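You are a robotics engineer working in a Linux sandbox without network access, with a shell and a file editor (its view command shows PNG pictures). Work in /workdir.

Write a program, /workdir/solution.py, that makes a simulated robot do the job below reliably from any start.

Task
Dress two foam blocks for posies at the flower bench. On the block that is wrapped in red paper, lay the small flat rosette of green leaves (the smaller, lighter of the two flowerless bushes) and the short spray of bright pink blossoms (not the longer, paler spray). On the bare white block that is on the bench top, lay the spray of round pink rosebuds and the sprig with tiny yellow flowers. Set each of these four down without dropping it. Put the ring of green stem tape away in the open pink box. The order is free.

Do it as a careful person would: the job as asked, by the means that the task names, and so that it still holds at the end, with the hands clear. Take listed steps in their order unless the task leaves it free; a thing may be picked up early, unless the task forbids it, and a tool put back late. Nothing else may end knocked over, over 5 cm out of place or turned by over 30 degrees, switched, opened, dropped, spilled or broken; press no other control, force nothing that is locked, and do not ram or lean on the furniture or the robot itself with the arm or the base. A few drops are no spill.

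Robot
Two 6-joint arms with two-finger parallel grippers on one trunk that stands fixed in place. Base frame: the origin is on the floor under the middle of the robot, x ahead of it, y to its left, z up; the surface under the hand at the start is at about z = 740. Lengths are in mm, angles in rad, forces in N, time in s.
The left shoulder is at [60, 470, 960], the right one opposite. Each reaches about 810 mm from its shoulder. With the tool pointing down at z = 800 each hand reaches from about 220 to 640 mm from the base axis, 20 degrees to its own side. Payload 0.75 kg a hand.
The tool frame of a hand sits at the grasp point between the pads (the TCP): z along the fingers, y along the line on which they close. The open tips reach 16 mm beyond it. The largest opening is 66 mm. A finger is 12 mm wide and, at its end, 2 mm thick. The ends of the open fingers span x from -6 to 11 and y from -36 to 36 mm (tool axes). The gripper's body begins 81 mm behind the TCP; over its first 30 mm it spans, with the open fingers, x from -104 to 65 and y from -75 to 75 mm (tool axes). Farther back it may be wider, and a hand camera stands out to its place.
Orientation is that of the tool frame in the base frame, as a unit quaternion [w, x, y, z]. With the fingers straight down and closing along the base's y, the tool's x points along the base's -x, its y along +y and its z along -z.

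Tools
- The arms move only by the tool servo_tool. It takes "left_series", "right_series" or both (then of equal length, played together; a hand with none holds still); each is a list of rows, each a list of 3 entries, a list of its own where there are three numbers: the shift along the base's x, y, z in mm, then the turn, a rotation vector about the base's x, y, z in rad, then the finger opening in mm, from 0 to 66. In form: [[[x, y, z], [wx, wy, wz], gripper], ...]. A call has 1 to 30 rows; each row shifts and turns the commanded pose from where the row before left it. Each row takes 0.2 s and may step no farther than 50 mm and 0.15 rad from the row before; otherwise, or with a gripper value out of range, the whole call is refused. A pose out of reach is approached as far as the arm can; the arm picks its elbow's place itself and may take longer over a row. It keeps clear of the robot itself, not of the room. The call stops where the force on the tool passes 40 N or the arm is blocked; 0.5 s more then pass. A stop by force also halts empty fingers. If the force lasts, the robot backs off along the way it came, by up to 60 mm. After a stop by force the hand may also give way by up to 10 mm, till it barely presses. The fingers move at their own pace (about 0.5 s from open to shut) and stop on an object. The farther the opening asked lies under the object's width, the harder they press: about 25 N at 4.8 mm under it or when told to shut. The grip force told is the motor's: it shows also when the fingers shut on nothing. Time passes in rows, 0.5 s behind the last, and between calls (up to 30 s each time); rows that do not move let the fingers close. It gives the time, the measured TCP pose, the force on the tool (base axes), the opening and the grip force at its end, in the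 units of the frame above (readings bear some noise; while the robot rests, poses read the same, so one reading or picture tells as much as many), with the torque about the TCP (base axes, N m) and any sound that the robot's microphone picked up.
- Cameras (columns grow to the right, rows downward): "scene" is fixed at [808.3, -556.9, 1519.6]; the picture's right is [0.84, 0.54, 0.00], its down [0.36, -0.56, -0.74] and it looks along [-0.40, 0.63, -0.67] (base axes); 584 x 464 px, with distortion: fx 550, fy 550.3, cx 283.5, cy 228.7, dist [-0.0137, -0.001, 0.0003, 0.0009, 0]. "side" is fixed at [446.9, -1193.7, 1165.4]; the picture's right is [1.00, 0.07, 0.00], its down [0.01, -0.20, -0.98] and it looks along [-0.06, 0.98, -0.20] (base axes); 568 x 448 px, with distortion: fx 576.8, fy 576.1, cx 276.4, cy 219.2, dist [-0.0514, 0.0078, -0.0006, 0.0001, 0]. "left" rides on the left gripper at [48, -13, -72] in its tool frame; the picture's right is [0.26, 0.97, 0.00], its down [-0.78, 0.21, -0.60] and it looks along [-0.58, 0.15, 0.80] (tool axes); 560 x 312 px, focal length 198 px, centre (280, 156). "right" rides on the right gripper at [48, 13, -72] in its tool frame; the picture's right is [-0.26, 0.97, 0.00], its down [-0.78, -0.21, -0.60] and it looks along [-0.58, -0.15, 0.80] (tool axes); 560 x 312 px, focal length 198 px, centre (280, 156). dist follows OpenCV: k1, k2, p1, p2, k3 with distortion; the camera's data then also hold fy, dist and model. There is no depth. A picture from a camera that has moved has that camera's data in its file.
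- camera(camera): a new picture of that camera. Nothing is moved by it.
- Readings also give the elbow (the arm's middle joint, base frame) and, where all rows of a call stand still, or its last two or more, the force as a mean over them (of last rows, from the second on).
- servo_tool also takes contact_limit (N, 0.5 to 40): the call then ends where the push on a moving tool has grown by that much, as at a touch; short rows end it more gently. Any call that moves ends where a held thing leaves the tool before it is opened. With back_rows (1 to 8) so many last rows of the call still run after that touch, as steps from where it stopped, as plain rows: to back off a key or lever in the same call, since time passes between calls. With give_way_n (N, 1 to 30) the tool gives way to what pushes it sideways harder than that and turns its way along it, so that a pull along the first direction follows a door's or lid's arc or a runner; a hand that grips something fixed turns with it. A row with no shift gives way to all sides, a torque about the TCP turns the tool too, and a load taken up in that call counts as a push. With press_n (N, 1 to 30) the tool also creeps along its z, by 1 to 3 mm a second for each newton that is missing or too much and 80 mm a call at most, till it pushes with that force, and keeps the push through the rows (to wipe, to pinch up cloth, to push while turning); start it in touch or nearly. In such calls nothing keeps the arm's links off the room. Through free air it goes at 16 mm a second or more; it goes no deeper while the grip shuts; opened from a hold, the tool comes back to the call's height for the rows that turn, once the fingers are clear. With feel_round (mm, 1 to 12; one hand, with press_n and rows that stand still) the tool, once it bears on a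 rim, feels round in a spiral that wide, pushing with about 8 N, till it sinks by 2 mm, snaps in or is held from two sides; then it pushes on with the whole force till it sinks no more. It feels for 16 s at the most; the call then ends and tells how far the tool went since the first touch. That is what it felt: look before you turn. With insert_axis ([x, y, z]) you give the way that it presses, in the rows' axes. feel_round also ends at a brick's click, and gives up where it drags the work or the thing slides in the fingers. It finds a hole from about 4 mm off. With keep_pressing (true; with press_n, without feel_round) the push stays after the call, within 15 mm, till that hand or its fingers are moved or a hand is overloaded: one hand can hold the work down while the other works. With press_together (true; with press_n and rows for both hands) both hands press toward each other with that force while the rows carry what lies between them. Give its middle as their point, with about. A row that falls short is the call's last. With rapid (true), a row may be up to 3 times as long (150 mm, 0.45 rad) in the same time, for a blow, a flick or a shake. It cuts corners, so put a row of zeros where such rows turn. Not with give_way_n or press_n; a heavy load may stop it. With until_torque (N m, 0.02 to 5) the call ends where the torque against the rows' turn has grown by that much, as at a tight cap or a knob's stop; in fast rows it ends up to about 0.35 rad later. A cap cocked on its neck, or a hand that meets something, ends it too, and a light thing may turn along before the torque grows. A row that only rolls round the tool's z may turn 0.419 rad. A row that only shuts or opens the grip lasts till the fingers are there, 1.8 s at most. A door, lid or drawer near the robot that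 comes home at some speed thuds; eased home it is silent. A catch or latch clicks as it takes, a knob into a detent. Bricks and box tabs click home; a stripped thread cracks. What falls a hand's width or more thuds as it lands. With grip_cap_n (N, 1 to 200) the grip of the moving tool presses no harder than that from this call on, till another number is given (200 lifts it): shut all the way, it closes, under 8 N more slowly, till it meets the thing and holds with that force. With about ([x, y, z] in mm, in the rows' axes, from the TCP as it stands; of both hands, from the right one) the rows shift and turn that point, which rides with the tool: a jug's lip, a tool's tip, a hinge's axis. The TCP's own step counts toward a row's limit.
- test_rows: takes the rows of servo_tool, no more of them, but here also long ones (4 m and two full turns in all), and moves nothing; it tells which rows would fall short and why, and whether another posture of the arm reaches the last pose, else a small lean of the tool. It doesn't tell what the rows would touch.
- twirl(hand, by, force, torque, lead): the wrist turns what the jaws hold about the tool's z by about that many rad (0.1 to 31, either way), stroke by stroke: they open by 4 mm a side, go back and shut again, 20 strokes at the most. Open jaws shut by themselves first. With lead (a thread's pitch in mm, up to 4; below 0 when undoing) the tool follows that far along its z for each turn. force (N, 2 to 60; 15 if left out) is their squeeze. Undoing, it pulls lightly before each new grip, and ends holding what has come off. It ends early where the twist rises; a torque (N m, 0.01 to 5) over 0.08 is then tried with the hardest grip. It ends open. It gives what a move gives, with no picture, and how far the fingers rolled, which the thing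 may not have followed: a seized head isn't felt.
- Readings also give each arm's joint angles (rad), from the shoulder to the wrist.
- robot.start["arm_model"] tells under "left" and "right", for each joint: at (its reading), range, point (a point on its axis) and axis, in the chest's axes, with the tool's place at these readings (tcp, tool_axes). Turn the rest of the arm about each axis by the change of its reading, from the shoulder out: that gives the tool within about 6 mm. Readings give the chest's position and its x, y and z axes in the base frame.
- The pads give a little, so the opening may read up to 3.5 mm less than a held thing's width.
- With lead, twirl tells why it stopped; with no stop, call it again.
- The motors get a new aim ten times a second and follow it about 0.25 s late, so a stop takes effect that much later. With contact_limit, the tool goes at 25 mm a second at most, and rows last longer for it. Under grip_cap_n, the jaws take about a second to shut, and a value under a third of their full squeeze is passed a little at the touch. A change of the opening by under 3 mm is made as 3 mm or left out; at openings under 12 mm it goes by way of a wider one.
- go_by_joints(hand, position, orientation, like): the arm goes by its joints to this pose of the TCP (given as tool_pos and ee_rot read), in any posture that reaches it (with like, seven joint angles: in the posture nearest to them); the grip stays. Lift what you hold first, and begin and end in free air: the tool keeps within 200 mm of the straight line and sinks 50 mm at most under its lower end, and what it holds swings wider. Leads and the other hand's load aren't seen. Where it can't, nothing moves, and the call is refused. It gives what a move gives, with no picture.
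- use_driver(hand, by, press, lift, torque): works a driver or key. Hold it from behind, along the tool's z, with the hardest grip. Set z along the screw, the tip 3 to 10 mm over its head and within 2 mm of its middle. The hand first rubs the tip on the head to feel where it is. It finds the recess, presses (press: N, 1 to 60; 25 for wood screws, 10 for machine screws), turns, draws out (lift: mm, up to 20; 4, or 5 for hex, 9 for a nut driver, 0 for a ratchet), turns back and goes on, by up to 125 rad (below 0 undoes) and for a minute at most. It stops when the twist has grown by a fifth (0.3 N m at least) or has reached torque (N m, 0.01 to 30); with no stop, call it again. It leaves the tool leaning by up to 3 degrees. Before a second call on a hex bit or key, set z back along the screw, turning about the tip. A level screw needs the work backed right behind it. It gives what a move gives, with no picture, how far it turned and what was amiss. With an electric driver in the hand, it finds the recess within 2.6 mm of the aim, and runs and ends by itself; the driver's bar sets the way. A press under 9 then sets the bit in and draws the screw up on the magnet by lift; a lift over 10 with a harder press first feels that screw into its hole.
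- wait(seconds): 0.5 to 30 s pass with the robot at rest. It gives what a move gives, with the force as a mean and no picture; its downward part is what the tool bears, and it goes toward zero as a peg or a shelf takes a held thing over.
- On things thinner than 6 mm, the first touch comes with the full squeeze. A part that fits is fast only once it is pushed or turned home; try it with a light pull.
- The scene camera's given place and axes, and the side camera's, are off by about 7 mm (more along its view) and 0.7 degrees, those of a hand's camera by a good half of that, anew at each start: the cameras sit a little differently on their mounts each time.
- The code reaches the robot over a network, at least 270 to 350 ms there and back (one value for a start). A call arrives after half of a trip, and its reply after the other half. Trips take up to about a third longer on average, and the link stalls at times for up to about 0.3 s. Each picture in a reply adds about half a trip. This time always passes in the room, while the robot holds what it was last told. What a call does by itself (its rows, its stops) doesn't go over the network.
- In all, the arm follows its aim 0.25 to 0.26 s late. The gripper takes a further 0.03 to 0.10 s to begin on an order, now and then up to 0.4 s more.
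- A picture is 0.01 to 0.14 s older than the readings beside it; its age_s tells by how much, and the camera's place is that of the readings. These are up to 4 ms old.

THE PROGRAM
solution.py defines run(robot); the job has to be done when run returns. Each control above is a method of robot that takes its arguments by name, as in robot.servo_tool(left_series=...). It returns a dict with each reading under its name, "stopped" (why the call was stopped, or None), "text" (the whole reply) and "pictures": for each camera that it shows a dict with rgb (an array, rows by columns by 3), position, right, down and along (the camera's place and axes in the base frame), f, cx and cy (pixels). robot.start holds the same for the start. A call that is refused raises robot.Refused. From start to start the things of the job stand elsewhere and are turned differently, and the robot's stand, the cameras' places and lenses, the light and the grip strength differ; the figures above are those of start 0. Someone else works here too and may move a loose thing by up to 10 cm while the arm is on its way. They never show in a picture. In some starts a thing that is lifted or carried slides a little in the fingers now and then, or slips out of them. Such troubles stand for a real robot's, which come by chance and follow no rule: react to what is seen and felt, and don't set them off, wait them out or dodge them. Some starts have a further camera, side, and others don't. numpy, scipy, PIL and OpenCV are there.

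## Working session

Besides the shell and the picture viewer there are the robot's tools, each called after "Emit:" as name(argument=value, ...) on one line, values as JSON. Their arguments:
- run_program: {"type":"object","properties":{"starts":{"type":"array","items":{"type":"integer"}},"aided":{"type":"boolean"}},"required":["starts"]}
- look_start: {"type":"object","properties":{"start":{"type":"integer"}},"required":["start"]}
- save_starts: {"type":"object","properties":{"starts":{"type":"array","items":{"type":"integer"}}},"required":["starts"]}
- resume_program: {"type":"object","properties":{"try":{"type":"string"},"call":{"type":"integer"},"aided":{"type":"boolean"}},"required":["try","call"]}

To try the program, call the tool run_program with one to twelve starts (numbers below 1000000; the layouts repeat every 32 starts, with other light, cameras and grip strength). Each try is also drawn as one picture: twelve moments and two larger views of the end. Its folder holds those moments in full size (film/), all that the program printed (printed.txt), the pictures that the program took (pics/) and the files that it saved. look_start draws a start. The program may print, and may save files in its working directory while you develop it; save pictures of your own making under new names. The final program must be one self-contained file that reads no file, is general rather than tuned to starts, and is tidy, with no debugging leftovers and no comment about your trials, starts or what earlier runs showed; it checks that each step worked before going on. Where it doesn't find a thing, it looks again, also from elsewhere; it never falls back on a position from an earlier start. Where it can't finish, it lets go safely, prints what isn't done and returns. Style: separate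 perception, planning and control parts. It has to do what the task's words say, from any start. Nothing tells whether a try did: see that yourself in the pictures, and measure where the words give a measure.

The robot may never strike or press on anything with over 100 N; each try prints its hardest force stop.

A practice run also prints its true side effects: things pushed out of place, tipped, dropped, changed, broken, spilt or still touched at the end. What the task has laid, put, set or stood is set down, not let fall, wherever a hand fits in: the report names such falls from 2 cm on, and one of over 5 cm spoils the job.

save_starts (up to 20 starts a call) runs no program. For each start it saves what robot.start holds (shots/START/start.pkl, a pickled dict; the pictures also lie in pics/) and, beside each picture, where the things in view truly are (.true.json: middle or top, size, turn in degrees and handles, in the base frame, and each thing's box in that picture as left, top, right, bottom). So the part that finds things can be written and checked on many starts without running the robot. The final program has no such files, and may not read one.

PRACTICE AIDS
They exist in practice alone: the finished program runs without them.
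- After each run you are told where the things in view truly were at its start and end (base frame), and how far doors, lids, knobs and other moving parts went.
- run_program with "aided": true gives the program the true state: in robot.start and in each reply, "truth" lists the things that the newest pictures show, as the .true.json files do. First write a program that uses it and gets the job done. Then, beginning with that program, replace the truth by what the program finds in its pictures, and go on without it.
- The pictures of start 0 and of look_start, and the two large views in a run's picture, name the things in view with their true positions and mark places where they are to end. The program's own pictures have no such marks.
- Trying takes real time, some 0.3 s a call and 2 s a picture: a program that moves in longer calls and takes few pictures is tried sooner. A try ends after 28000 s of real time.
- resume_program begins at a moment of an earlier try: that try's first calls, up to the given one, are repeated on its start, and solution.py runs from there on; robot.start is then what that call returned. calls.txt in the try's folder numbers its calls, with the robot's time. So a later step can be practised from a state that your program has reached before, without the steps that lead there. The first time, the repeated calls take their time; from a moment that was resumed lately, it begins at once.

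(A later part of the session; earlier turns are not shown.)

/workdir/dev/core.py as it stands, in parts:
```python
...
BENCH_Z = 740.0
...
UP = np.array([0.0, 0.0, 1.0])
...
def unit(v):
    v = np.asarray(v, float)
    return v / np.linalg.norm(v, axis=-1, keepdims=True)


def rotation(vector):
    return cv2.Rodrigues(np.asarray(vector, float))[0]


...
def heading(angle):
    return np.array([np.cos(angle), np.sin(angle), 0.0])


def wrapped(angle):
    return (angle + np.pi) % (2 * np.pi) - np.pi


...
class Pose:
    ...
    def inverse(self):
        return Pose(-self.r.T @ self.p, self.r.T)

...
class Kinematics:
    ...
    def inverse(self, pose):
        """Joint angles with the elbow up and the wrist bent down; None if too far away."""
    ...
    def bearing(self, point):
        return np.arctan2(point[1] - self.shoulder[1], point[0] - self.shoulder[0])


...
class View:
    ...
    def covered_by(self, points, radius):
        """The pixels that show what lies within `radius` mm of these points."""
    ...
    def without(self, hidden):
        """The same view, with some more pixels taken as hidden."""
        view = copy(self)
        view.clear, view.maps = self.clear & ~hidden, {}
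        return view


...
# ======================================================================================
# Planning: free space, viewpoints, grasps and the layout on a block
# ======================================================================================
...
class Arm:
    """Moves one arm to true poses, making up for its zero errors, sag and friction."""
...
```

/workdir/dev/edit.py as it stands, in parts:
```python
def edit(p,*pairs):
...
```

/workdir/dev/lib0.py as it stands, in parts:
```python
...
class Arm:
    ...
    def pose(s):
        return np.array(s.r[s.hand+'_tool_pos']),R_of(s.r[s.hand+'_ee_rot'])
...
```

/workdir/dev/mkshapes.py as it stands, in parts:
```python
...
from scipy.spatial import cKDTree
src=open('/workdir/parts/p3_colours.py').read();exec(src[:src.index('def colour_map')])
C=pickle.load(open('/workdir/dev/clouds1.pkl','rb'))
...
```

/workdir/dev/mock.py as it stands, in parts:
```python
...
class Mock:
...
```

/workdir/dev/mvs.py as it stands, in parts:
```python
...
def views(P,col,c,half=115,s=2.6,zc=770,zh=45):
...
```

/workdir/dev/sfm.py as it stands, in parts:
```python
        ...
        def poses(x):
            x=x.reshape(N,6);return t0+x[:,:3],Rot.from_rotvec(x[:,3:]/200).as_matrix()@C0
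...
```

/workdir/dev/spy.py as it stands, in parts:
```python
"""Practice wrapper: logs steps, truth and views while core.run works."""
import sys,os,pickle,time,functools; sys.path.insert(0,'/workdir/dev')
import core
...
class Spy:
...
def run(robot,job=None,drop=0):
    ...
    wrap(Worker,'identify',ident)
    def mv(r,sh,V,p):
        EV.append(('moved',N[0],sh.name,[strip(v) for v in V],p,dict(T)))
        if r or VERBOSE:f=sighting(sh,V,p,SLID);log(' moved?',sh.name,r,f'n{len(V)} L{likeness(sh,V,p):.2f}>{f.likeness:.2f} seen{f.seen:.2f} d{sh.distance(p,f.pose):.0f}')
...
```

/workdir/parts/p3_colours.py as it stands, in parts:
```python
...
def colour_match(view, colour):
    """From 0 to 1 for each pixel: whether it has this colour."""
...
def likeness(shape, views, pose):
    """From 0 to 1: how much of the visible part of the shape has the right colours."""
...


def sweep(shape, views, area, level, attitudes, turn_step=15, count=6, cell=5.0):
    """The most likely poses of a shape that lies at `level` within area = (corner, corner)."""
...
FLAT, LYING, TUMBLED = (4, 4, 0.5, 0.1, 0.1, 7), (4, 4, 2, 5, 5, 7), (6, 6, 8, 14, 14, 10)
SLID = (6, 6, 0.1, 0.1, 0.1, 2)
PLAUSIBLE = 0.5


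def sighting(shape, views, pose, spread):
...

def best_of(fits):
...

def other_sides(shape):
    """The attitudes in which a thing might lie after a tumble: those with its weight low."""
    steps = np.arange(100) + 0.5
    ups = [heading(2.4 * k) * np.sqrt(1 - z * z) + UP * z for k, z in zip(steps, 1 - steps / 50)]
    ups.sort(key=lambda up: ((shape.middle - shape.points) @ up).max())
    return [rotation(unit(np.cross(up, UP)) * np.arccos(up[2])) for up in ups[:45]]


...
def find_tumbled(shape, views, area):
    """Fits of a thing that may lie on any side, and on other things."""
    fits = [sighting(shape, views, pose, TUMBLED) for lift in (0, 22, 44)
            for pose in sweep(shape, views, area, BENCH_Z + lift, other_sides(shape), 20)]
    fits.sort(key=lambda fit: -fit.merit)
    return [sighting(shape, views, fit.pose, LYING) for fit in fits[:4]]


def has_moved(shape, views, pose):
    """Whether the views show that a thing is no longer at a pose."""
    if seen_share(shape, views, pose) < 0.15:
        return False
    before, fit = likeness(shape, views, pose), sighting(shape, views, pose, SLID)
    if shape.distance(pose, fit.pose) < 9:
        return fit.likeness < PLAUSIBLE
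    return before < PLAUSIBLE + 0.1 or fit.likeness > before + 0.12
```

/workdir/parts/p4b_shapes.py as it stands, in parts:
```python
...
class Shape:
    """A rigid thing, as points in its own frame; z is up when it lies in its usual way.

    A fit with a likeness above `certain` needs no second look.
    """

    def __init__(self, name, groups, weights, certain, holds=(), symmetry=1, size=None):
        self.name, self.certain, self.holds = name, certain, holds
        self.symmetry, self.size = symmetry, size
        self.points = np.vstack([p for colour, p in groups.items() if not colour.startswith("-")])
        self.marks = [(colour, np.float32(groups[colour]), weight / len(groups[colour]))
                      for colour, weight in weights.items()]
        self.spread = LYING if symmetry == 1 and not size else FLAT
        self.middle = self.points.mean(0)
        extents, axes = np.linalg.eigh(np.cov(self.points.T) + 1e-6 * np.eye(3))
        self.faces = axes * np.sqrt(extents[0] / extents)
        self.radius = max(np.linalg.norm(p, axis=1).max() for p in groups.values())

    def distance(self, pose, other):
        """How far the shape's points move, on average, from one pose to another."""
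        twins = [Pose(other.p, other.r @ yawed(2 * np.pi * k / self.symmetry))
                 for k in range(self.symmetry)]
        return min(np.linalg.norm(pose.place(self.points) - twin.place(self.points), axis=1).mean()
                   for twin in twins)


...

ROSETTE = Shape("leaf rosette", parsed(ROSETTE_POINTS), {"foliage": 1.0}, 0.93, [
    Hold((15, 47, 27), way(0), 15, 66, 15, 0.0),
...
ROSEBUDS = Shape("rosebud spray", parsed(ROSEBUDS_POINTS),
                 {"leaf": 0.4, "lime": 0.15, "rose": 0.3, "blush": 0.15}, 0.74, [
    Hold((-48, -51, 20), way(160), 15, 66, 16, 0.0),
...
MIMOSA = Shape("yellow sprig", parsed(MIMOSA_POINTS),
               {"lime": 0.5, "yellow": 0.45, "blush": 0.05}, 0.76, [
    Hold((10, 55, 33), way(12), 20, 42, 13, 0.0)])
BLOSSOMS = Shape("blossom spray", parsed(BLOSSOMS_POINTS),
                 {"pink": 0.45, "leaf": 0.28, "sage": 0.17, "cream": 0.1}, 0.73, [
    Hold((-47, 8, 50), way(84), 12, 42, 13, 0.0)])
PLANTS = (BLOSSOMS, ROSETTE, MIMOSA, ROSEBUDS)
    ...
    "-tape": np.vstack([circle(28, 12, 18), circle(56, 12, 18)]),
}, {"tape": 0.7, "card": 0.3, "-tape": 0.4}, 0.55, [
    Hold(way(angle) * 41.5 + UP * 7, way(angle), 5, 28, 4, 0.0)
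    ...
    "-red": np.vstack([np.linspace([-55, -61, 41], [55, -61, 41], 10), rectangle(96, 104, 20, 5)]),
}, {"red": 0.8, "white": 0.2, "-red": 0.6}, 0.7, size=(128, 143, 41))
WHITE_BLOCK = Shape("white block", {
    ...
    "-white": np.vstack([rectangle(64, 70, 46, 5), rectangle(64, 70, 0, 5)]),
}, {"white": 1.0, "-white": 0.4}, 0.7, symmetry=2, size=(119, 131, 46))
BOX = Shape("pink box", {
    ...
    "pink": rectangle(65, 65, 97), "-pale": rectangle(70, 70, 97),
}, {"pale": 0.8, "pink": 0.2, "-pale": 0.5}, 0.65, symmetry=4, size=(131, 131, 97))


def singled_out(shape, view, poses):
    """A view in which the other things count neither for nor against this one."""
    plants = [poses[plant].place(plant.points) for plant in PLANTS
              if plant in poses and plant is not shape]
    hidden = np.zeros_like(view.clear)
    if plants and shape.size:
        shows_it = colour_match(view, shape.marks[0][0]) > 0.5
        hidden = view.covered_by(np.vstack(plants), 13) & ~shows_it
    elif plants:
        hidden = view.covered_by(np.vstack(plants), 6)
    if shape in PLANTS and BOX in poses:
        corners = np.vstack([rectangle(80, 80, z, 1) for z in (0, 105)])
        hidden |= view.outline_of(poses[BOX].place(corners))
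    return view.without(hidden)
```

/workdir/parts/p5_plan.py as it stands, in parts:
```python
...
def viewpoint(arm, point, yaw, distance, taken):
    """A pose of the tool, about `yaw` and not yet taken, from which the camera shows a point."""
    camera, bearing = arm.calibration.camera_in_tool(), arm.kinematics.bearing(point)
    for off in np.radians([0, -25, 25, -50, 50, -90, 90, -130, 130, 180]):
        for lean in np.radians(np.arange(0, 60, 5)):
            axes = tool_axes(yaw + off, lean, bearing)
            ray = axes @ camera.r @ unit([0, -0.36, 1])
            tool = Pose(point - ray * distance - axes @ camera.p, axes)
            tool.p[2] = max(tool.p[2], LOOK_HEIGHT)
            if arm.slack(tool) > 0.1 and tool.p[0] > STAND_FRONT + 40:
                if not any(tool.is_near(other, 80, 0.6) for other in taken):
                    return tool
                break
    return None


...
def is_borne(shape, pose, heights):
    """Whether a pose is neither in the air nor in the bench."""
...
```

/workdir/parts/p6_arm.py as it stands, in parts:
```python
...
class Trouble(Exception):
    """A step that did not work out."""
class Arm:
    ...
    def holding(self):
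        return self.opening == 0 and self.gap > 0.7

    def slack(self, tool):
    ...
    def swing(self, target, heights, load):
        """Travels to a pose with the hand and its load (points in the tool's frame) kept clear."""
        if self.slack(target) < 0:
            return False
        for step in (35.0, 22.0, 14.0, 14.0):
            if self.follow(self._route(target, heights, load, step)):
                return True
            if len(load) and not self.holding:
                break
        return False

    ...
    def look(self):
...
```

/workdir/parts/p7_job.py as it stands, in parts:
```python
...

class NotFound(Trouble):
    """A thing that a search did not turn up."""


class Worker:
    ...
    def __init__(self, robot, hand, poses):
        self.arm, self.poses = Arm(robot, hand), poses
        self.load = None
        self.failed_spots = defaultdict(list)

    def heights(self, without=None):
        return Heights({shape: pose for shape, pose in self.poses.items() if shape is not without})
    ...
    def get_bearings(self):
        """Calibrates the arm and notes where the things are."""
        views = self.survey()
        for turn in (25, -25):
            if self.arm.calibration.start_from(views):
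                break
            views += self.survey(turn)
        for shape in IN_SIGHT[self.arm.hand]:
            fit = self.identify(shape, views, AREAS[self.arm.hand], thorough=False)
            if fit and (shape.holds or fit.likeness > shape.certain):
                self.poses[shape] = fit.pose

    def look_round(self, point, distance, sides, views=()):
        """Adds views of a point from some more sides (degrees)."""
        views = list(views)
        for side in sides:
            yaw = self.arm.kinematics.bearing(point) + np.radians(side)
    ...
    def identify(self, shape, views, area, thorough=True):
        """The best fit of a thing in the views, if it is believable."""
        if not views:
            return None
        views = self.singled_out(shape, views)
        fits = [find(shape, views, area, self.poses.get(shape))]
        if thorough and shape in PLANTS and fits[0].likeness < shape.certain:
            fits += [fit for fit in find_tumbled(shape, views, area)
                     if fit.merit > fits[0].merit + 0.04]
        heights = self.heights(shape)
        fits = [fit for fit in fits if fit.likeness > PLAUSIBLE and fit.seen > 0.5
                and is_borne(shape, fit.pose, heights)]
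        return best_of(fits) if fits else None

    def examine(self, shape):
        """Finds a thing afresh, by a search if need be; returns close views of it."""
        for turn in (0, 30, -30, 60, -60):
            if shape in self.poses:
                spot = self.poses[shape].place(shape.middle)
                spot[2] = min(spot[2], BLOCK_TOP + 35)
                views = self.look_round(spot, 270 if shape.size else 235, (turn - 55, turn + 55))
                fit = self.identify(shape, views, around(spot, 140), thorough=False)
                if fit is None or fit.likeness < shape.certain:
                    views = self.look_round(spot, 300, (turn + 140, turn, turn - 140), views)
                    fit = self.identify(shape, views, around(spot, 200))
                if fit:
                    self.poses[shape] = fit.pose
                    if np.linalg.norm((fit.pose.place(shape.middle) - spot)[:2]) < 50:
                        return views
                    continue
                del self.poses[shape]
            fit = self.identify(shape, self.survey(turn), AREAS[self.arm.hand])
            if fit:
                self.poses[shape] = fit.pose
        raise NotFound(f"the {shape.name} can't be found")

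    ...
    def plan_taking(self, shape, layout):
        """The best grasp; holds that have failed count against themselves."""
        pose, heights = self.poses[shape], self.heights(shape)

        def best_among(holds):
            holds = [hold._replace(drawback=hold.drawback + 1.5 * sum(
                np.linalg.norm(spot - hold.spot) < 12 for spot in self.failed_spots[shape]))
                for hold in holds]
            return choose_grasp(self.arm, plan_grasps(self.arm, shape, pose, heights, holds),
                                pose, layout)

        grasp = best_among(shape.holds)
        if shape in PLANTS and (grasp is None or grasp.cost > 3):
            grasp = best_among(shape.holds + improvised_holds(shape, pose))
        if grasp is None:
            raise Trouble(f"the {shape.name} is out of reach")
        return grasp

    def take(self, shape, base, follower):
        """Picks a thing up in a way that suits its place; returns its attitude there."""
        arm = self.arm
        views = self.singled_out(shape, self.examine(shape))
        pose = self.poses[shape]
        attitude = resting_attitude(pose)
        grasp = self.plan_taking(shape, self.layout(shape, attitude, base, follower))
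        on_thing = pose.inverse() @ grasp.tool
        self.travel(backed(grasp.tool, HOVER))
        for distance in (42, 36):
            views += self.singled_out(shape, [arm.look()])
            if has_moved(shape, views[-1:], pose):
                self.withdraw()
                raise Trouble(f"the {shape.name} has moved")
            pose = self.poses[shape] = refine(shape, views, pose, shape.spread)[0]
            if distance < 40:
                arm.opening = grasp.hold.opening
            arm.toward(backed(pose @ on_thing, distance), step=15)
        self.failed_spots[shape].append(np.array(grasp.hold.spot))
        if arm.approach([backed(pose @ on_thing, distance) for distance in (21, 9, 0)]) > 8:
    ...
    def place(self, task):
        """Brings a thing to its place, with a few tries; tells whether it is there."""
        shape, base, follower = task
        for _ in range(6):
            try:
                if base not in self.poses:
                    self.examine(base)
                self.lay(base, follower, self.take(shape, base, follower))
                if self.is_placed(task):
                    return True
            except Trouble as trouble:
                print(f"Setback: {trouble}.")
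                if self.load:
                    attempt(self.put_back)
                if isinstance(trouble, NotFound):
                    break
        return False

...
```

```bash
cd /workdir; cp -r parts dev/parts_v017; cat > /tmp/ed.py <<'E'
import sys; sys.path.insert(0,'/workdir/dev')
from edit import edit
edit('parts/p3_colours.py',
('''SLID = (6, 6, 0.1, 0.1, 0.1, 2)
PLAUSIBLE = 0.5
''','''SLID = (6, 6, 0.1, 0.1, 0.1, 2)
'''),
('''def other_sides(shape):
    """The attitudes in which a thing might lie after a tumble: those with its weight low."""
    steps = np.arange(100) + 0.5
    ups = [heading(2.4 * k) * np.sqrt(1 - z * z) + UP * z for k, z in zip(steps, 1 - steps / 50)]
    ups.sort(key=lambda up: ((shape.middle - shape.points) @ up).max())
    return [rotation(unit(np.cross(up, UP)) * np.arccos(up[2])) for up in ups[:45]]
''','''def all_sides(count=100):
    """Evenly spread attitudes in which a thing might lie after a tumble."""
    heights = 1 - (2 * np.arange(count) + 1) / count
    return [rotation(heading(2.4 * k) * np.arccos(z)) for k, z in enumerate(heights)]
'''),
('''            for pose in sweep(shape, views, area, BENCH_Z + lift, other_sides(shape), 20)]
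    fits.sort(key=lambda fit: -fit.merit)
    return [sighting(shape, views, fit.pose, LYING) for fit in fits[:4]]
''','''            for pose in sweep(shape, views, area, BENCH_Z + lift, all_sides(), 20, count=12)]
    for count, spread in ((8, TUMBLED), (4, LYING)):
        fits.sort(key=lambda fit: -fit.merit)
        fits = [sighting(shape, views, fit.pose, spread) for fit in fits[:count]]
    return fits
'''),
('''def has_moved(shape, views, pose):
    """Whether the views show that a thing is no longer at a pose."""
''','''def has_moved(shape, views, pose, usual=0.83):
    """Whether the views show that a thing is no longer at a pose where it had that likeness."""
'''),
('''        return fit.likeness < PLAUSIBLE
    return before < PLAUSIBLE + 0.1 or''','''        return fit.likeness < 0.6 * usual
    return before < 0.72 * usual or'''))
edit('parts/p4b_shapes.py',
('''    A fit with a likeness above `certain` needs no second look.
''','''    `trust` holds the likeness from which a fit is plausible, and from which it is certain.
'''),
('''weights, certain, holds=(), symmetry=1, size=None):
        self.name, self.certain, self.holds = name, certain, holds
''','''weights, trust, holds=(), symmetry=1, size=None):
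        self.name, self.holds = name, holds
        self.plausible, self.certain = trust
'''),
('{"foliage": 1.0}, 0.93, [','{"foliage": 1.0}, (0.6, 0.93), ['),
('"blush": 0.15}, 0.74, [','"blush": 0.15}, (0.42, 0.74), ['),
('"blush": 0.05}, 0.76, [','"blush": 0.05}, (0.42, 0.76), ['),
('"cream": 0.1}, 0.73, [','"cream": 0.1}, (0.42, 0.73), ['),
('"-tape": 0.4}, 0.55, [','"-tape": 0.4}, (0.45, 0.55), ['),
('"-red": 0.6}, 0.7, size','"-red": 0.6}, (0.5, 0.7), size'),
('"-white": 0.4}, 0.7, symmetry','"-white": 0.4}, (0.5, 0.7), symmetry'),
('"-pale": 0.5}, 0.65, symmetry','"-pale": 0.5}, (0.5, 0.65), symmetry'),
('''def singled_out(shape, view, poses):
    """A view in which the other things count neither for nor against this one."""
    plants = [poses[plant].place(plant.points) for plant in PLANTS
              if plant in poses and plant is not shape]
    hidden = np.zeros_like(view.clear)
    if plants and shape.size:
        shows_it = colour_match(view, shape.marks[0][0]) > 0.5
        hidden = view.covered_by(np.vstack(plants), 13) & ~shows_it
    elif plants:
        hidden = view.covered_by(np.vstack(plants), 6)
''','''def plant_points(poses, without=None):
    return np.vstack([np.zeros((0, 3))] + [poses[plant].place(plant.points) for plant in PLANTS
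                                           if plant in poses and plant is not without])


def singled_out(shape, view, poses):
    """A view in which the other things count neither for nor against this one."""
    hidden = view.covered_by(plant_points(poses, shape), 13 if shape.size else 6)
    if shape.size:
        hidden &= colour_match(view, shape.marks[0][0]) < 0.5
'''))
edit('parts/p5_plan.py',('if arm.slack(tool) > 0.1 and','if arm.slack(tool) > 0.2 and'))
edit('parts/p6_arm.py',('self.gap > 0.7','self.gap > 1.0'),
('for step in (35.0, 22.0, 14.0, 14.0):','for step in (35.0, 22.0, 14.0, 35.0, 22.0, 14.0):'))
edit('parts/p7_job.py',
('''class NotFound(Trouble):
    """A thing that a search did not turn up."""
''','''class DeadEnd(Trouble):
    """A trouble for which it is no use to try again at once."""
'''),
('raise NotFound(f"the {shape.name} can\'t be found")','raise DeadEnd(f"the {shape.name} can\'t be found")'),
('raise Trouble(f"the {shape.name} is out of reach")','raise DeadEnd(f"the {shape.name} is out of reach")'),
('isinstance(trouble, NotFound)','isinstance(trouble, DeadEnd)'),
('''        self.failed_spots = defaultdict(list)
''','''        self.failed_spots = defaultdict(list)
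        self.backdrop = []      # views of the bench at the start, less the plants of the job
'''),
('''                self.poses[shape] = fit.pose

    def look_round(''','''                self.poses[shape] = fit.pose
        if all(plant in self.poses for plant in PLANTS):
            self.backdrop = [view.without(view.covered_by(plant_points(self.poses), 10))
                             for view in views]

    def look_round('''),
('''        fits = [fit for fit in fits if fit.likeness > PLAUSIBLE and fit.seen > 0.5
                and is_borne(shape, fit.pose, heights)]
        return best_of(fits) if fits else None
''','''        fits = [fit for fit in fits if fit.likeness > shape.plausible and fit.seen > 0.5
                and is_borne(shape, fit.pose, heights) and not self.is_look_alike(shape, fit)]
        return best_of(fits) if fits else None

    def is_look_alike(self, shape, fit):
        """Whether a doubtful fit of a plant is to something that has lain there all along."""
        return (shape in PLANTS and fit.likeness < shape.certain
                and likeness(shape, self.backdrop, fit.pose) > 0.65 * fit.likeness)
'''),
('''        on_thing = pose.inverse() @ grasp.tool
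''','''        on_thing, usual = pose.inverse() @ grasp.tool, likeness(shape, views, pose)
'''),
('has_moved(shape, views[-1:], pose)','has_moved(shape, views[-1:], pose, usual)'))
edit('dev/spy.py',('def mv(r,sh,V,p):','def mv(r,sh,V,p,*_):'))
E
python3 /tmp/ed.py; sh dev/mk.sh; export OMP_NUM_THREADS=1; cat dev/mock.py | head -40; time python3 dev/mock.py 0 2>&1 | tail -5
```

```text
"""Kinematic stand-in for the robot, with perception replaced by the truth."""
import sys,pickle,json,glob,time; sys.path.insert(0,'/workdir/dev')
import core
from core import *
NAME={BLOSSOMS:'bright blossom spray',MIMOSA:'mimosa sprig',ROSETTE:'light leafy bush',ROSEBUDS:'rosebud spray',RED_BLOCK:'wrapped foam block',WHITE_BLOCK:'foam block',BOX:'gift box',RING:'green stem tape'}
NOM={ROSEBUDS:11,ROSETTE:-178,MIMOSA:-91,BLOSSOMS:-90}
def world(s):
    T={}
    for f in glob.glob(f'/workdir/shots/{s}/**/*.true.json',recursive=True):
        for t in json.load(open(f))['things']:T[t['name']]=t
    return {sh:Pose([*T[n]['centre'][:2],740],yawed(np.radians(T[n]['yaw']-NOM.get(sh,0)))) for sh,n in NAME.items() if n in T}
class Mock:
    class Refused(Exception):pass
    def __init__(s,n):
        s.start=pickle.load(open(f'/workdir/shots/{n}/start.pkl','rb'));s.W=world(n)
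        s.K={h:Kinematics(s.start,h) for h in('left','right')};s.cmd={h:k.home for h,k in s.K.items()}
        s.r=dict(s.start);s.t=0;s.calls=0;s.held=None;s.notes=[];s.open={'left':66,'right':66}
    def servo_tool(s,left_series=None,right_series=None,**k):
        h='left' if left_series else 'right';rows=left_series or right_series;K=s.K[h];text='';s.calls+=1;s.t+=.85+.2*len(rows)
        assert len(rows)<=30
        H=Heights({a:b for a,b in s.W.items() if not(s.held and a is s.held[0])})
        for sh,tu,op in rows:
            assert np.linalg.norm(sh)<=50 and np.linalg.norm(tu)<=.15 and 0<=op<=66
            c=Pose(s.cmd[h].p+sh,rotation(tu)@s.cmd[h].r);q=K.inverse(c)
            if q is None or (q<K.limits[:,0]).any() or (q>K.limits[:,1]).any():text='out of reach';s.notes.append(f'short@{s.calls}');break
            if np.abs(q-np.array(s.r[f'{h}_joint angles'])[K.JOINTS]).max()>.5:s.notes.append(f'jump@{s.calls}')
            s.cmd[h]=c;j=np.zeros(7);j[K.JOINTS]=q;s.r[f'{h}_joint angles']=j
            if op==0 and s.open[h]>0:
                th=min((a for a in s.W if a.holds),key=lambda a:np.linalg.norm(s.W[a].place(a.points)-c.p,axis=1).min());s.held=th,c.inverse()@s.W[th]
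            if op>0 and s.held and s.open[h]==0:
                th=s.held[0];p=s.W[th];s.W[th]=Pose(p.p+[0,0,4],yawed(p.yaw)) if th is not RING else Pose([*p.p[:2],744]);s.held=None
            s.open[h]=op
            if s.held:s.W[s.held[0]]=c@s.held[1]
            if np.linalg.norm(sh[:2])>17:
                pts=np.vstack([c.place(np.vstack([BODY_POINTS,finger_points(op)]))]+([s.W[s.held[0]].place(s.held[0].points)] if s.held else []))
                if H.clearance(pts)<15:s.notes.append(f'low{H.clearance(pts):.0f}@{s.calls}')
        s.r.update({f'{h}_finger_gap':s.open[h] or 10,f'{h}_wrist_force':[0,0,0],'stopped':None,'text':text,'t':s.t})
        return dict(s.r)
    def camera(s,camera):s.calls+=1;s.t+=.4;return dict(s.r,pictures=s.start['pictures'])
def patch(m):
                             ~~~~~~~~~^^^^^^^^^^^^^^^^^^^^^^^
  File "/workdir/dev/core.py", line 1449, in take
    if has_moved(shape, views[-1:], pose, usual):
       ~~~~~~~~~^^^^^^^^^^^^^^^^^^^^^^^^^^^^^^^^
TypeError: patch.<locals>.<lambda>() takes 3 positional arguments but 4 were given
real	0m1.328s
user	0m1.222s
sys	0m0.065s
```

```bash
cd /workdir; sed -n 41,70p dev/mock.py; sed -i 's/core.has_moved=lambda [a-zA-Z,]*:/core.has_moved=lambda *a:/' dev/mock.py; export OMP_NUM_THREADS=1; time python3 dev/mock.py 0 3 2>&1 | tail -5
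cat > /tmp/a.py <<'E'
import sys; sys.path.insert(0,'/workdir/dev')
from mock import *
import inspect
m=Mock(0);a=Arm(m,'left')
src=inspect.getsource(core.viewpoint)
for thr in('0.1','0.2'):
    g=dict(vars(core));exec(src.replace('> 0.2','> '+thr),g)
    for P in([735,269,770],[685,219,770],[735,370,770],[590,68,760],[540,18,760],[280,283,765],[345,60,810],[250,480,760]):
        out=[];taken=[]
        for side,d in((-55,235),(55,235),(140,300),(0,300),(-140,300)):
            t=g['viewpoint'](a,np.array(P,float),a.kinematics.bearing(P)+np.radians(side),d,taken)
            if t is None:out.append('None');continue
            taken.append(t);y=np.degrees(wrapped(np.arctan2(-t.r[1,0],-t.r[0,0])-a.kinematics.bearing(P)))
            out.append(f'y{y:.0f} l{np.degrees(np.arccos(-t.r[2,2])):.0f} z{t.p[2]:.0f}')
        print(thr,P,out)
E
python3 /tmp/a.py
```

```text
    Calibration.start_from=lambda *a:True
    core.find=lambda sh,*a,**k:Sighting(m.W[sh],1,1,2) if sh in m.W else Sighting(None,0,0,0);core.find_tumbled=lambda *a:[]
    core.has_moved=lambda sh,v,p:sh.distance(p,m.W[sh])>8;core.seen_share=lambda sh,V,p:.2*len(V)
    core.refine=lambda sh,*a,**k:(m.W[sh],1)
if __name__=='__main__':
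    for n in map(int,sys.argv[1:]):
        m=Mock(n);patch(m);t=time.time();core.run(m)
        o=' '.join(','.join(f'{x:.0f}' for x in m.W[b].local(m.W[a].p)) for a,b in((BLOSSOMS,RED_BLOCK),(ROSETTE,RED_BLOCK),(MIMOSA,WHITE_BLOCK),(ROSEBUDS,WHITE_BLOCK)))
        print(n,m.calls,f't{m.t:.0f} cpu{time.time()-t:.0f}',o,m.notes[:8],flush=True)
       ~~~~~~~~~^^^^^^^^^^^^^^^^^^^^^^^^^^^^^^^^
  File "/workdir/dev/mock.py", line 43, in <lambda>
    core.has_moved=lambda *a:sh.distance(p,m.W[sh])>8;core.seen_share=lambda sh,V,p:.2*len(V)
                             ^^
NameError: name 'sh' is not defined
0.1 [735, 269, 770] ['y-57 l20 z909', 'y57 l20 z912', 'y137 l25 z979', 'y0 l20 z961', 'y-137 l25 z974']
0.1 [685, 219, 770] ['y-56 l15 z915', 'y56 l15 z917', 'y137 l25 z979', 'y0 l15 z969', 'y-138 l20 z979']
0.1 [735, 370, 770] ['y-56 l15 z915', 'y57 l20 z912', 'y137 l25 z979', 'y0 l15 z969', 'y-138 l20 z979']
0.1 [590, 68, 760] ['y-56 l15 z905', 'y56 l15 z907', 'y138 l20 z973', 'y0 l10 z966', 'y-138 l20 z969']
0.1 [540, 18, 760] ['y-56 l15 z905', 'y56 l15 z907', 'y138 l20 z973', 'y0 l10 z966', 'y-138 l20 z969']
0.1 [280, 283, 765] ['y-55 l0 z918', 'y55 l0 z918', 'y140 l0 z980', 'y0 l0 z980', 'y-140 l0 z980']
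0.1 [345, 60, 810] ['y-55 l0 z963', 'y55 l0 z963', 'y140 l0 z1025', 'y0 l0 z1025', 'y-140 l0 z1025']
0.1 [250, 480, 760] ['y-55 l0 z913', 'y55 l0 z913', 'y140 l0 z975', 'y-90 l0 z975', 'y-140 l0 z975']
0.2 [735, 269, 770] ['y-58 l25 z903', 'y58 l25 z907', 'y136 l30 z973', 'y0 l20 z961', 'y-137 l25 z974']
0.2 [685, 219, 770] ['y-57 l20 z909', 'y57 l20 z912', 'y137 l25 z979', 'y0 l15 z969', 'y-137 l25 z974']
0.2 [735, 370, 770] ['y-57 l20 z909', 'y57 l20 z912', 'y137 l25 z979', 'y0 l15 z969', 'y-137 l25 z974']
0.2 [590, 68, 760] ['y-56 l15 z905', 'y56 l15 z907', 'y137 l25 z969', 'y0 l15 z959', 'y-138 l20 z969']
0.2 [540, 18, 760] ['y-56 l15 z905', 'y56 l15 z907', 'y138 l20 z973', 'y0 l15 z959', 'y-138 l20 z969']
0.2 [280, 283, 765] ['y-55 l0 z918', 'y55 l0 z918', 'y140 l0 z980', 'y0 l0 z980', 'y-140 l0 z980']
0.2 [345, 60, 810] ['y-55 l0 z963', 'y55 l0 z963', 'y140 l5 z1027', 'y0 l0 z1025', 'y-140 l0 z1025']
0.2 [250, 480, 760] ['y-55 l0 z913', 'y55 l0 z913', 'y140 l0 z975', 'y-90 l0 z975', 'y-140 l0 z975']
real	0m1.391s
user	0m1.330s
sys	0m0.067s
```

```bash
cd /workdir; sed -i 's/core.has_moved=lambda \*a:/core.has_moved=lambda sh,v,p,u=0:/' dev/mock.py; export OMP_NUM_THREADS=1; time python3 dev/mock.py 0 3 2>&1 | tail -5; cat > solution.py <<'E'
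import sys
sys.path.insert(0, '/workdir/dev')
from spy import run
E
```

```text
0 203 t399 cpu20 -5,15,41 20,-35,44 15,-20,46 -30,10,54 []
3 199 t383 cpu20 5,-15,41 -25,35,41 15,20,46 -25,-5,49 []
real	0m40.402s
user	0m37.065s
sys	0m3.359s
```

Emit:
run_program(starts=[16,17,18,19,20,21,22,23], aided=true)

```text
start 16: the program ran to its end; ended at 649 s after 280 calls; force stops 0; side effects: none; picture: runs/018_start16/film.png
truly, at the start (base frame, mm): light leafy bush middle [277.0, 283.0, 766.0], turned -90.0 degrees; wrapped foam block middle [342.0, 62.0, 761.0], turned 131.0 degrees; rosebud spray middle [355.0, 477.0, 756.0], turned -55.0 degrees; foam block middle [440.0, 240.0, 763.0], turned -90.0 degrees; mimosa sprig middle [590.0, 68.0, 759.0], turned -91.0 degrees; bright blossom spray middle [735.0, 269.0, 766.0], turned -90.0 degrees; green stem tape middle [308.0, -99.0, 746.0], turned -94.0 degrees; gift box middle [330.0, -271.0, 788.0], turned 48.0 degrees; black paper offcut middle [607.0, -97.0, 744.0], its own corners [[533.0, -40.0, 756.0], [550.0, -155.0, 751.0], [675.0, -179.0, 741.0], [669.0, -15.0, 740.0]], 100% lying open
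truly, at the end (base frame, mm): light leafy bush middle [323.0, 26.0, 818.0], turned 70.0 degrees; wrapped foam block middle [343.0, 61.0, 761.0], turned 131.0 degrees; rosebud spray middle [468.0, 254.0, 809.0], turned 42.0 degrees; foam block middle [444.0, 242.0, 763.0], turned -90.0 degrees; mimosa sprig middle [419.0, 260.0, 802.0], turned -39.0 degrees; bright blossom spray middle [357.0, 86.0, 814.0], turned 166.0 degrees; green stem tape middle [336.0, -268.0, 750.0], turned -32.0 degrees; gift box middle [330.0, -271.0, 788.0], turned 48.0 degrees; gold wrapping sheet middle [587.0, -273.0, 747.0], its own corners [[499.0, -201.0, 750.0], [515.0, -362.0, 740.0], [674.0, -348.0, 740.0], [660.0, -184.0, 740.0]], 100% lying open; small grey offcut middle [640.0, -343.0, 747.0], its own corners [[617.0, -278.0, 754.0], [621.0, -346.0, 745.0], [662.0, -454.0, 741.0], [660.0, -293.0, 753.0]], 100% lying open
Setback: the pink box can't be made out.

start 17: the program ran to its end; ended at 443 s after 191 calls; force stops 0; side effects: none; picture: runs/018_start17/film.png
truly, at the start (base frame, mm): light leafy bush middle [277.0, 283.0, 766.0], turned -90.0 degrees; wrapped foam block middle [397.0, 46.0, 761.0], turned 173.0 degrees; rosebud spray middle [372.0, 458.0, 756.0], turned -164.0 degrees; foam block middle [428.0, 243.0, 763.0], turned -6.0 degrees; mimosa sprig middle [590.0, 68.0, 759.0], turned -91.0 degrees; bright blossom spray middle [735.0, 269.0, 766.0], turned -90.0 degrees; green stem tape middle [304.0, -110.0, 746.0], turned -167.0 degrees; gift box middle [365.0, -278.0, 788.0], turned -40.0 degrees; black paper offcut middle [607.0, -97.0, 744.0], its own corners [[533.0, -40.0, 756.0], [550.0, -155.0, 751.0], [675.0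, -179.0, 741.0], [669.0, -15.0, 740.0]], 100% lying open; short maroon offcut middle [636.0, -109.0, 742.0], its own corners [[595.0, -81.0, 742.0], [580.0, -156.0, 748.0], [691.0, -184.0, 741.0], [678.0, -15.0, 740.0]], 100% lying open; gold wrapping sheet middle [587.0, -273.0, 747.0], its own corners [[499.0, -201.0, 750.0], [515.0, -362.0, 740.0], [674.0, -348.0, 740.0], [660.0, -184.0, 740.0]], 100% lying open
truly, at the end (base frame, mm): light leafy bush middle [398.0, 29.0, 807.0], turned 100.0 degrees; wrapped foam block middle [397.0, 46.0, 761.0], turned 173.0 degrees; rosebud spray middle [444.0, 246.0, 815.0], turned -23.0 degrees; foam block middle [428.0, 243.0, 763.0], turned -6.0 degrees; mimosa sprig middle [449.0, 263.0, 802.0], turned -136.0 degrees; bright blossom spray middle [386.0, 79.0, 809.0], turned -162.0 degrees; green stem tape middle [361.0, -281.0, 750.0], turned 147.0 degrees; gift box middle [365.0, -278.0, 788.0], turned -40.0 degrees; gold wrapping sheet middle [587.0, -273.0, 747.0], its own corners [[499.0, -201.0, 750.0], [515.0, -362.0, 740.0], [674.0, -348.0, 740.0], [660.0, -184.0, 740.0]], 100% lying open; small grey offcut middle [640.0, -343.0, 747.0], its own corners [[617.0, -278.0, 754.0], [621.0, -346.0, 745.0], [662.0, -454.0, 741.0], [660.0, -293.0, 753.0]], 100% lying open

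start 18: the program ran to its end; ended at 804 s after 288 calls; force stops 0; side effects: none; picture: runs/018_start18/film.png
truly, at the start (base frame, mm): light leafy bush middle [277.0, 283.0, 766.0], turned -90.0 degrees; wrapped foam block middle [301.0, 56.0, 761.0], turned 87.0 degrees; rosebud spray middle [401.0, 487.0, 756.0], turned 176.0 degrees; foam block middle [448.0, 239.0, 763.0], turned 89.0 degrees; mimosa sprig middle [590.0, 68.0, 759.0], turned -91.0 degrees; bright blossom spray middle [735.0, 269.0, 766.0], turned -90.0 degrees; green stem tape middle [353.0, -88.0, 746.0], turned 2.0 degrees; gift box middle [408.0, -232.0, 788.0], turned -8.0 degrees; black paper offcut middle [607.0, -97.0, 744.0], its own corners [[533.0, -40.0, 756.0], [550.0, -155.0, 751.0], [675.0, -179.0, 741.0], [669.0, -15.0, 740.0]], 100% lying open; short maroon offcut middle [636.0, -109.0, 742.0], its own corners [[595.0, -81.0, 742.0], [580.0, -156.0, 748.0], [691.0, -184.0, 741.0], [678.0, -15.0, 740.0]], 100% lying open; gold wrapping sheet middle [587.0, -273.0, 747.0], its own corners [[499.0, -201.0, 750.0], [515.0, -362.0, 740.0], [674.0, -348.0, 740.0], [660.0, -184.0, 740.0]], 100% lying open
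truly, at the end (base frame, mm): light leafy bush middle [241.0, 301.0, 766.0], turned -82.0 degrees; wrapped foam block middle [299.0, 92.0, 761.0], turned 89.0 degrees; rosebud spray middle [401.0, 487.0, 756.0], turned 176.0 degrees; foam block middle [449.0, 238.0, 763.0], turned 89.0 degrees; mimosa sprig middle [590.0, 68.0, 759.0], turned -91.0 degrees; bright blossom spray middle [376.0, 110.0, 821.0], turned -174.0 degrees; green stem tape middle [404.0, -239.0, 750.0], turned 25.0 degrees; gift box middle [408.0, -232.0, 788.0], turned -8.0 degrees; gold wrapping sheet middle [587.0, -273.0, 747.0], its own corners [[499.0, -201.0, 750.0], [515.0, -362.0, 740.0], [674.0, -348.0, 740.0], [660.0, -184.0, 740.0]], 100% lying open; black paper offcut middle [607.0, -97.0, 744.0], its own corners [[533.0, -40.0, 756.0], [550.0, -155.0, 751.0], [675.0, -179.0, 741.0], [669.0, -15.0, 740.0]], 100% lying open; small grey offcut middle [640.0, -343.0, 747.0], its own corners [[617.0, -278.0, 754.0], [621.0, -346.0, 745.0], [662.0, -454.0, 741.0], [660.0, -293.0, 753.0]], 100% lying open
Setback: the fingers missed the blossom spray.
time up

start 19: the program ran to its end; ended at 435 s after 194 calls; force stops 0; side effects: none; picture: runs/018_start19/film.png
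truly, at the start (base frame, mm): light leafy bush middle [303.0, 222.0, 766.0], turned -177.0 degrees; wrapped foam block middle [394.0, 52.0, 761.0], turned -104.0 degrees; rosebud spray middle [393.0, 543.0, 756.0], turned -124.0 degrees; foam block middle [447.0, 295.0, 763.0], turned 91.0 degrees; mimosa sprig middle [590.0, 68.0, 759.0], turned -91.0 degrees; bright blossom spray middle [735.0, 269.0, 766.0], turned -90.0 degrees; green stem tape middle [366.0, -123.0, 746.0], turned 112.0 degrees; gift box middle [388.0, -303.0, 788.0], turned -164.0 degrees; black paper offcut middle [607.0, -97.0, 744.0], its own corners [[533.0, -40.0, 756.0], [550.0, -155.0, 751.0], [675.0, -179.0, 741.0], [669.0, -15.0, 740.0]], 100% lying open; tool drawer middle [375.0, -98.0, 617.0], slid to 0.0 (shut 0.0, open 300.0); short maroon offcut middle [636.0, -109.0, 742.0], its own corners [[595.0, -81.0, 742.0], [580.0, -156.0, 748.0], [691.0, -184.0, 741.0], [678.0, -15.0, 740.0]], 100% lying open; gold wrapping sheet middle [587.0, -273.0, 747.0], its own corners [[499.0, -201.0, 750.0], [515.0, -362.0, 740.0], [674.0, -348.0, 740.0], [660.0, -184.0, 740.0]], 100% lying open
truly, at the end (base frame, mm): light leafy bush middle [419.0, 82.0, 814.0], turned 132.0 degrees; wrapped foam block middle [398.0, 50.0, 761.0], turned -103.0 degrees; rosebud spray middle [455.0, 263.0, 804.0], turned -173.0 degrees; foam block middle [447.0, 295.0, 763.0], turned 91.0 degrees; mimosa sprig middle [426.0, 315.0, 802.0], turned -32.0 degrees; bright blossom spray middle [374.0, 43.0, 803.0], turned -93.0 degrees; green stem tape middle [385.0, -311.0, 750.0], turned -14.0 degrees; gift box middle [387.0, -304.0, 788.0], turned -164.0 degrees; gold wrapping sheet middle [587.0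, -273.0, 747.0], its own corners [[499.0, -201.0, 750.0], [515.0, -362.0, 740.0], [674.0, -348.0, 740.0], [660.0, -184.0, 740.0]], 100% lying open; small grey offcut middle [640.0, -343.0, 747.0], its own corners [[617.0, -278.0, 754.0], [621.0, -346.0, 745.0], [662.0, -454.0, 741.0], [660.0, -293.0, 753.0]], 100% lying open
truly, parts that move: tool drawer slides from 0 (shut) to 300 (open) mm: 0 at the start, 0 to 0 on the way, 0 at the end

start 20: the program ran to its end; ended at 464 s after 204 calls; force stops 0; side effects: none; picture: runs/018_start20/film.png
truly, at the start (base frame, mm): light leafy bush middle [277.0, 383.0, 766.0], turned -90.0 degrees; wrapped foam block middle [392.0, 170.0, 761.0], turned 129.0 degrees; rosebud spray middle [391.0, 533.0, 756.0], turned 5.0 degrees; foam block middle [444.0, 367.0, 763.0], turned 174.0 degrees; mimosa sprig middle [590.0, 168.0, 759.0], turned -91.0 degrees; bright blossom spray middle [735.0, 369.0, 766.0], turned -90.0 degrees; green stem tape middle [399.0, -45.0, 746.0], turned 30.0 degrees; gift box middle [364.0, -217.0, 788.0], turned 44.0 degrees; black paper offcut middle [607.0, 3.0, 744.0], its own corners [[533.0, 60.0, 756.0], [550.0, -55.0, 751.0], [675.0, -79.0, 741.0], [669.0, 85.0, 740.0]], 100% lying open; gold wrapping sheet middle [587.0, -173.0, 747.0], its own corners [[499.0, -101.0, 750.0], [515.0, -262.0, 740.0], [674.0, -248.0, 740.0], [660.0, -84.0, 740.0]], 100% lying open; short maroon offcut middle [636.0, -9.0, 742.0], its own corners [[595.0, 19.0, 742.0], [580.0, -56.0, 748.0], [691.0, -84.0, 741.0], [678.0, 85.0, 740.0]], 100% lying open
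truly, at the end (base frame, mm): light leafy bush middle [413.0, 215.0, 812.0], turned -122.0 degrees; wrapped foam block middle [392.0, 169.0, 761.0], turned 129.0 degrees; rosebud spray middle [405.0, 363.0, 801.0], turned 93.0 degrees; foam block middle [444.0, 367.0, 763.0], turned 174.0 degrees; mimosa sprig middle [463.0, 382.0, 802.0], turned -128.0 degrees; bright blossom spray middle [378.0, 160.0, 807.0], turned -24.0 degrees; green stem tape middle [288.0, -202.0, 750.0], turned -113.0 degrees; gift box middle [281.0, -197.0, 788.0], turned 43.0 degrees

start 21: the program ran to its end; ended at 475 s after 206 calls; force stops 0; side effects: none; picture: runs/018_start21/film.png
truly, at the start (base frame, mm): light leafy bush middle [277.0, 333.0, 766.0], turned -90.0 degrees; wrapped foam block middle [405.0, 130.0, 761.0], turned -85.0 degrees; rosebud spray middle [400.0, 530.0, 756.0], turned -106.0 degrees; foam block middle [434.0, 344.0, 763.0], turned -158.0 degrees; mimosa sprig middle [590.0, 118.0, 759.0], turned -91.0 degrees; bright blossom spray middle [735.0, 319.0, 766.0], turned -90.0 degrees; green stem tape middle [324.0, -35.0, 746.0], turned -90.0 degrees; gift box middle [388.0, -266.0, 788.0], turned 2.0 degrees; black paper offcut middle [607.0, -47.0, 744.0], its own corners [[533.0, 10.0, 756.0], [550.0, -105.0, 751.0], [675.0, -129.0, 741.0], [669.0, 35.0, 740.0]], 100% lying open
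truly, at the end (base frame, mm): light leafy bush middle [381.0, 112.0, 816.0], turned 29.0 degrees; wrapped foam block middle [396.0, 137.0, 761.0], turned -84.0 degrees; rosebud spray middle [411.0, 328.0, 800.0], turned 118.0 degrees; foam block middle [429.0, 347.0, 763.0], turned -159.0 degrees; mimosa sprig middle [441.0, 374.0, 802.0], turned -107.0 degrees; bright blossom spray middle [431.0, 136.0, 805.0], turned 128.0 degrees; green stem tape middle [387.0, -273.0, 750.0], turned 30.0 degrees; gift box middle [388.0, -266.0, 788.0], turned 2.0 degrees; gold wrapping sheet middle [587.0, -223.0, 747.0], its own corners [[499.0, -151.0, 750.0], [515.0, -312.0, 740.0], [674.0, -298.0, 740.0], [660.0, -134.0, 740.0]], 100% lying open; small grey offcut middle [640.0, -293.0, 747.0], its own corners [[617.0, -228.0, 754.0], [621.0, -296.0, 745.0], [662.0, -404.0, 741.0], [660.0, -243.0, 753.0]], 100% lying open

start 22: the program ran to its end; ended at 532 s after 230 calls; force stops 0; side effects: none; picture: runs/018_start22/film.png
truly, at the start (base frame, mm): light leafy bush middle [277.0, 283.0, 766.0], turned -90.0 degrees; wrapped foam block middle [391.0, 81.0, 761.0], turned 74.0 degrees; rosebud spray middle [491.0, 530.0, 756.0], turned -129.0 degrees; foam block middle [439.0, 255.0, 763.0], turned 0.0 degrees; mimosa sprig middle [590.0, 68.0, 759.0], turned -91.0 degrees; bright blossom spray middle [735.0, 269.0, 766.0], turned -90.0 degrees; green stem tape middle [326.0, -109.0, 746.0], turned 74.0 degrees; gift box middle [391.0, -284.0, 788.0], turned 120.0 degrees
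truly, at the end (base frame, mm): light leafy bush middle [427.0, 97.0, 809.0], turned 170.0 degrees; wrapped foam block middle [394.0, 90.0, 761.0], turned 70.0 degrees; rosebud spray middle [458.0, 248.0, 818.0], turned -19.0 degrees; foam block middle [439.0, 255.0, 763.0], turned 0.0 degrees; mimosa sprig middle [454.0, 275.0, 802.0], turned -123.0 degrees; bright blossom spray middle [367.0, 99.0, 807.0], turned -75.0 degrees; green stem tape middle [387.0, -286.0, 750.0], turned -104.0 degrees; gift box middle [391.0, -284.0, 788.0], turned 120.0 degrees; ribbon drawer middle [375.0, 445.0, 617.0], slid to 0.0 (shut 0.0, open 300.0); gold wrapping sheet middle [587.0, -273.0, 747.0], its own corners [[499.0, -201.0, 750.0], [515.0, -362.0, 740.0], [674.0, -348.0, 740.0], [660.0, -184.0, 740.0]], 100% lying open; strip of tape middle [196.0, 706.0, 740.0], its own corners [[166.0, 709.0, 740.0], [167.0, 697.0, 740.0], [227.0, 703.0, 740.0], [226.0, 715.0, 740.0]], 100% lying open; small grey offcut middle [640.0, -343.0, 747.0], its own corners [[617.0, -278.0, 754.0], [621.0, -346.0, 745.0], [662.0, -454.0, 741.0], [660.0, -293.0, 753.0]], 100% lying open; strip of tape middle [194.0, 732.0, 740.0], its own corners [[164.0, 737.0, 740.0], [164.0, 725.0, 740.0], [224.0, 726.0, 740.0], [224.0, 738.0, 740.0]], 100% lying open
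truly, parts that move: ribbon drawer slides from 0 (shut) to 300 (open) mm: 0 at the start, 0 to 0 on the way, 0 at the end

start 23: the program ran to its end; ended at 434 s after 191 calls; force stops 0; side effects: none; picture: runs/018_start23/film.png
truly, at the start (base frame, mm): light leafy bush middle [277.0, 283.0, 766.0], turned -90.0 degrees; wrapped foam block middle [409.0, 15.0, 761.0], turned 35.0 degrees; rosebud spray middle [508.0, 447.0, 771.0], turned 135.0 degrees; foam block middle [440.0, 240.0, 763.0], turned -90.0 degrees; mimosa sprig middle [591.0, 68.0, 759.0], turned -89.0 degrees; bright blossom spray middle [735.0, 269.0, 766.0], turned -90.0 degrees; green stem tape middle [286.0, -155.0, 746.0], turned -167.0 degrees; gift box middle [420.0, -220.0, 788.0], turned -90.0 degrees; black paper offcut middle [607.0, -97.0, 744.0], its own corners [[533.0, -40.0, 756.0], [550.0, -155.0, 751.0], [675.0, -179.0, 741.0], [669.0, -15.0, 740.0]], 100% lying open
truly, at the end (base frame, mm): light leafy bush middle [463.0, -1.0, 809.0], turned -25.0 degrees; wrapped foam block middle [415.0, 21.0, 761.0], turned 37.0 degrees; rosebud spray middle [419.0, 248.0, 816.0], turned 161.0 degrees; foam block middle [439.0, 241.0, 763.0], turned -89.0 degrees; mimosa sprig middle [413.0, 265.0, 802.0], turned -29.0 degrees; bright blossom spray middle [408.0, 30.0, 807.0], turned -128.0 degrees; green stem tape middle [421.0, -227.0, 750.0], turned -179.0 degrees; gift box middle [420.0, -220.0, 788.0], turned -90.0 degrees; gold wrapping sheet middle [587.0, -273.0, 747.0], its own corners [[499.0, -201.0, 750.0], [515.0, -362.0, 740.0], [674.0, -348.0, 740.0], [660.0, -184.0, 740.0]], 100% lying open; small grey offcut middle [640.0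, -343.0, 747.0], its own corners [[617.0, -278.0, 754.0], [621.0, -346.0, 745.0], [662.0, -454.0, 741.0], [660.0, -293.0, 753.0]], 100% lying open
```

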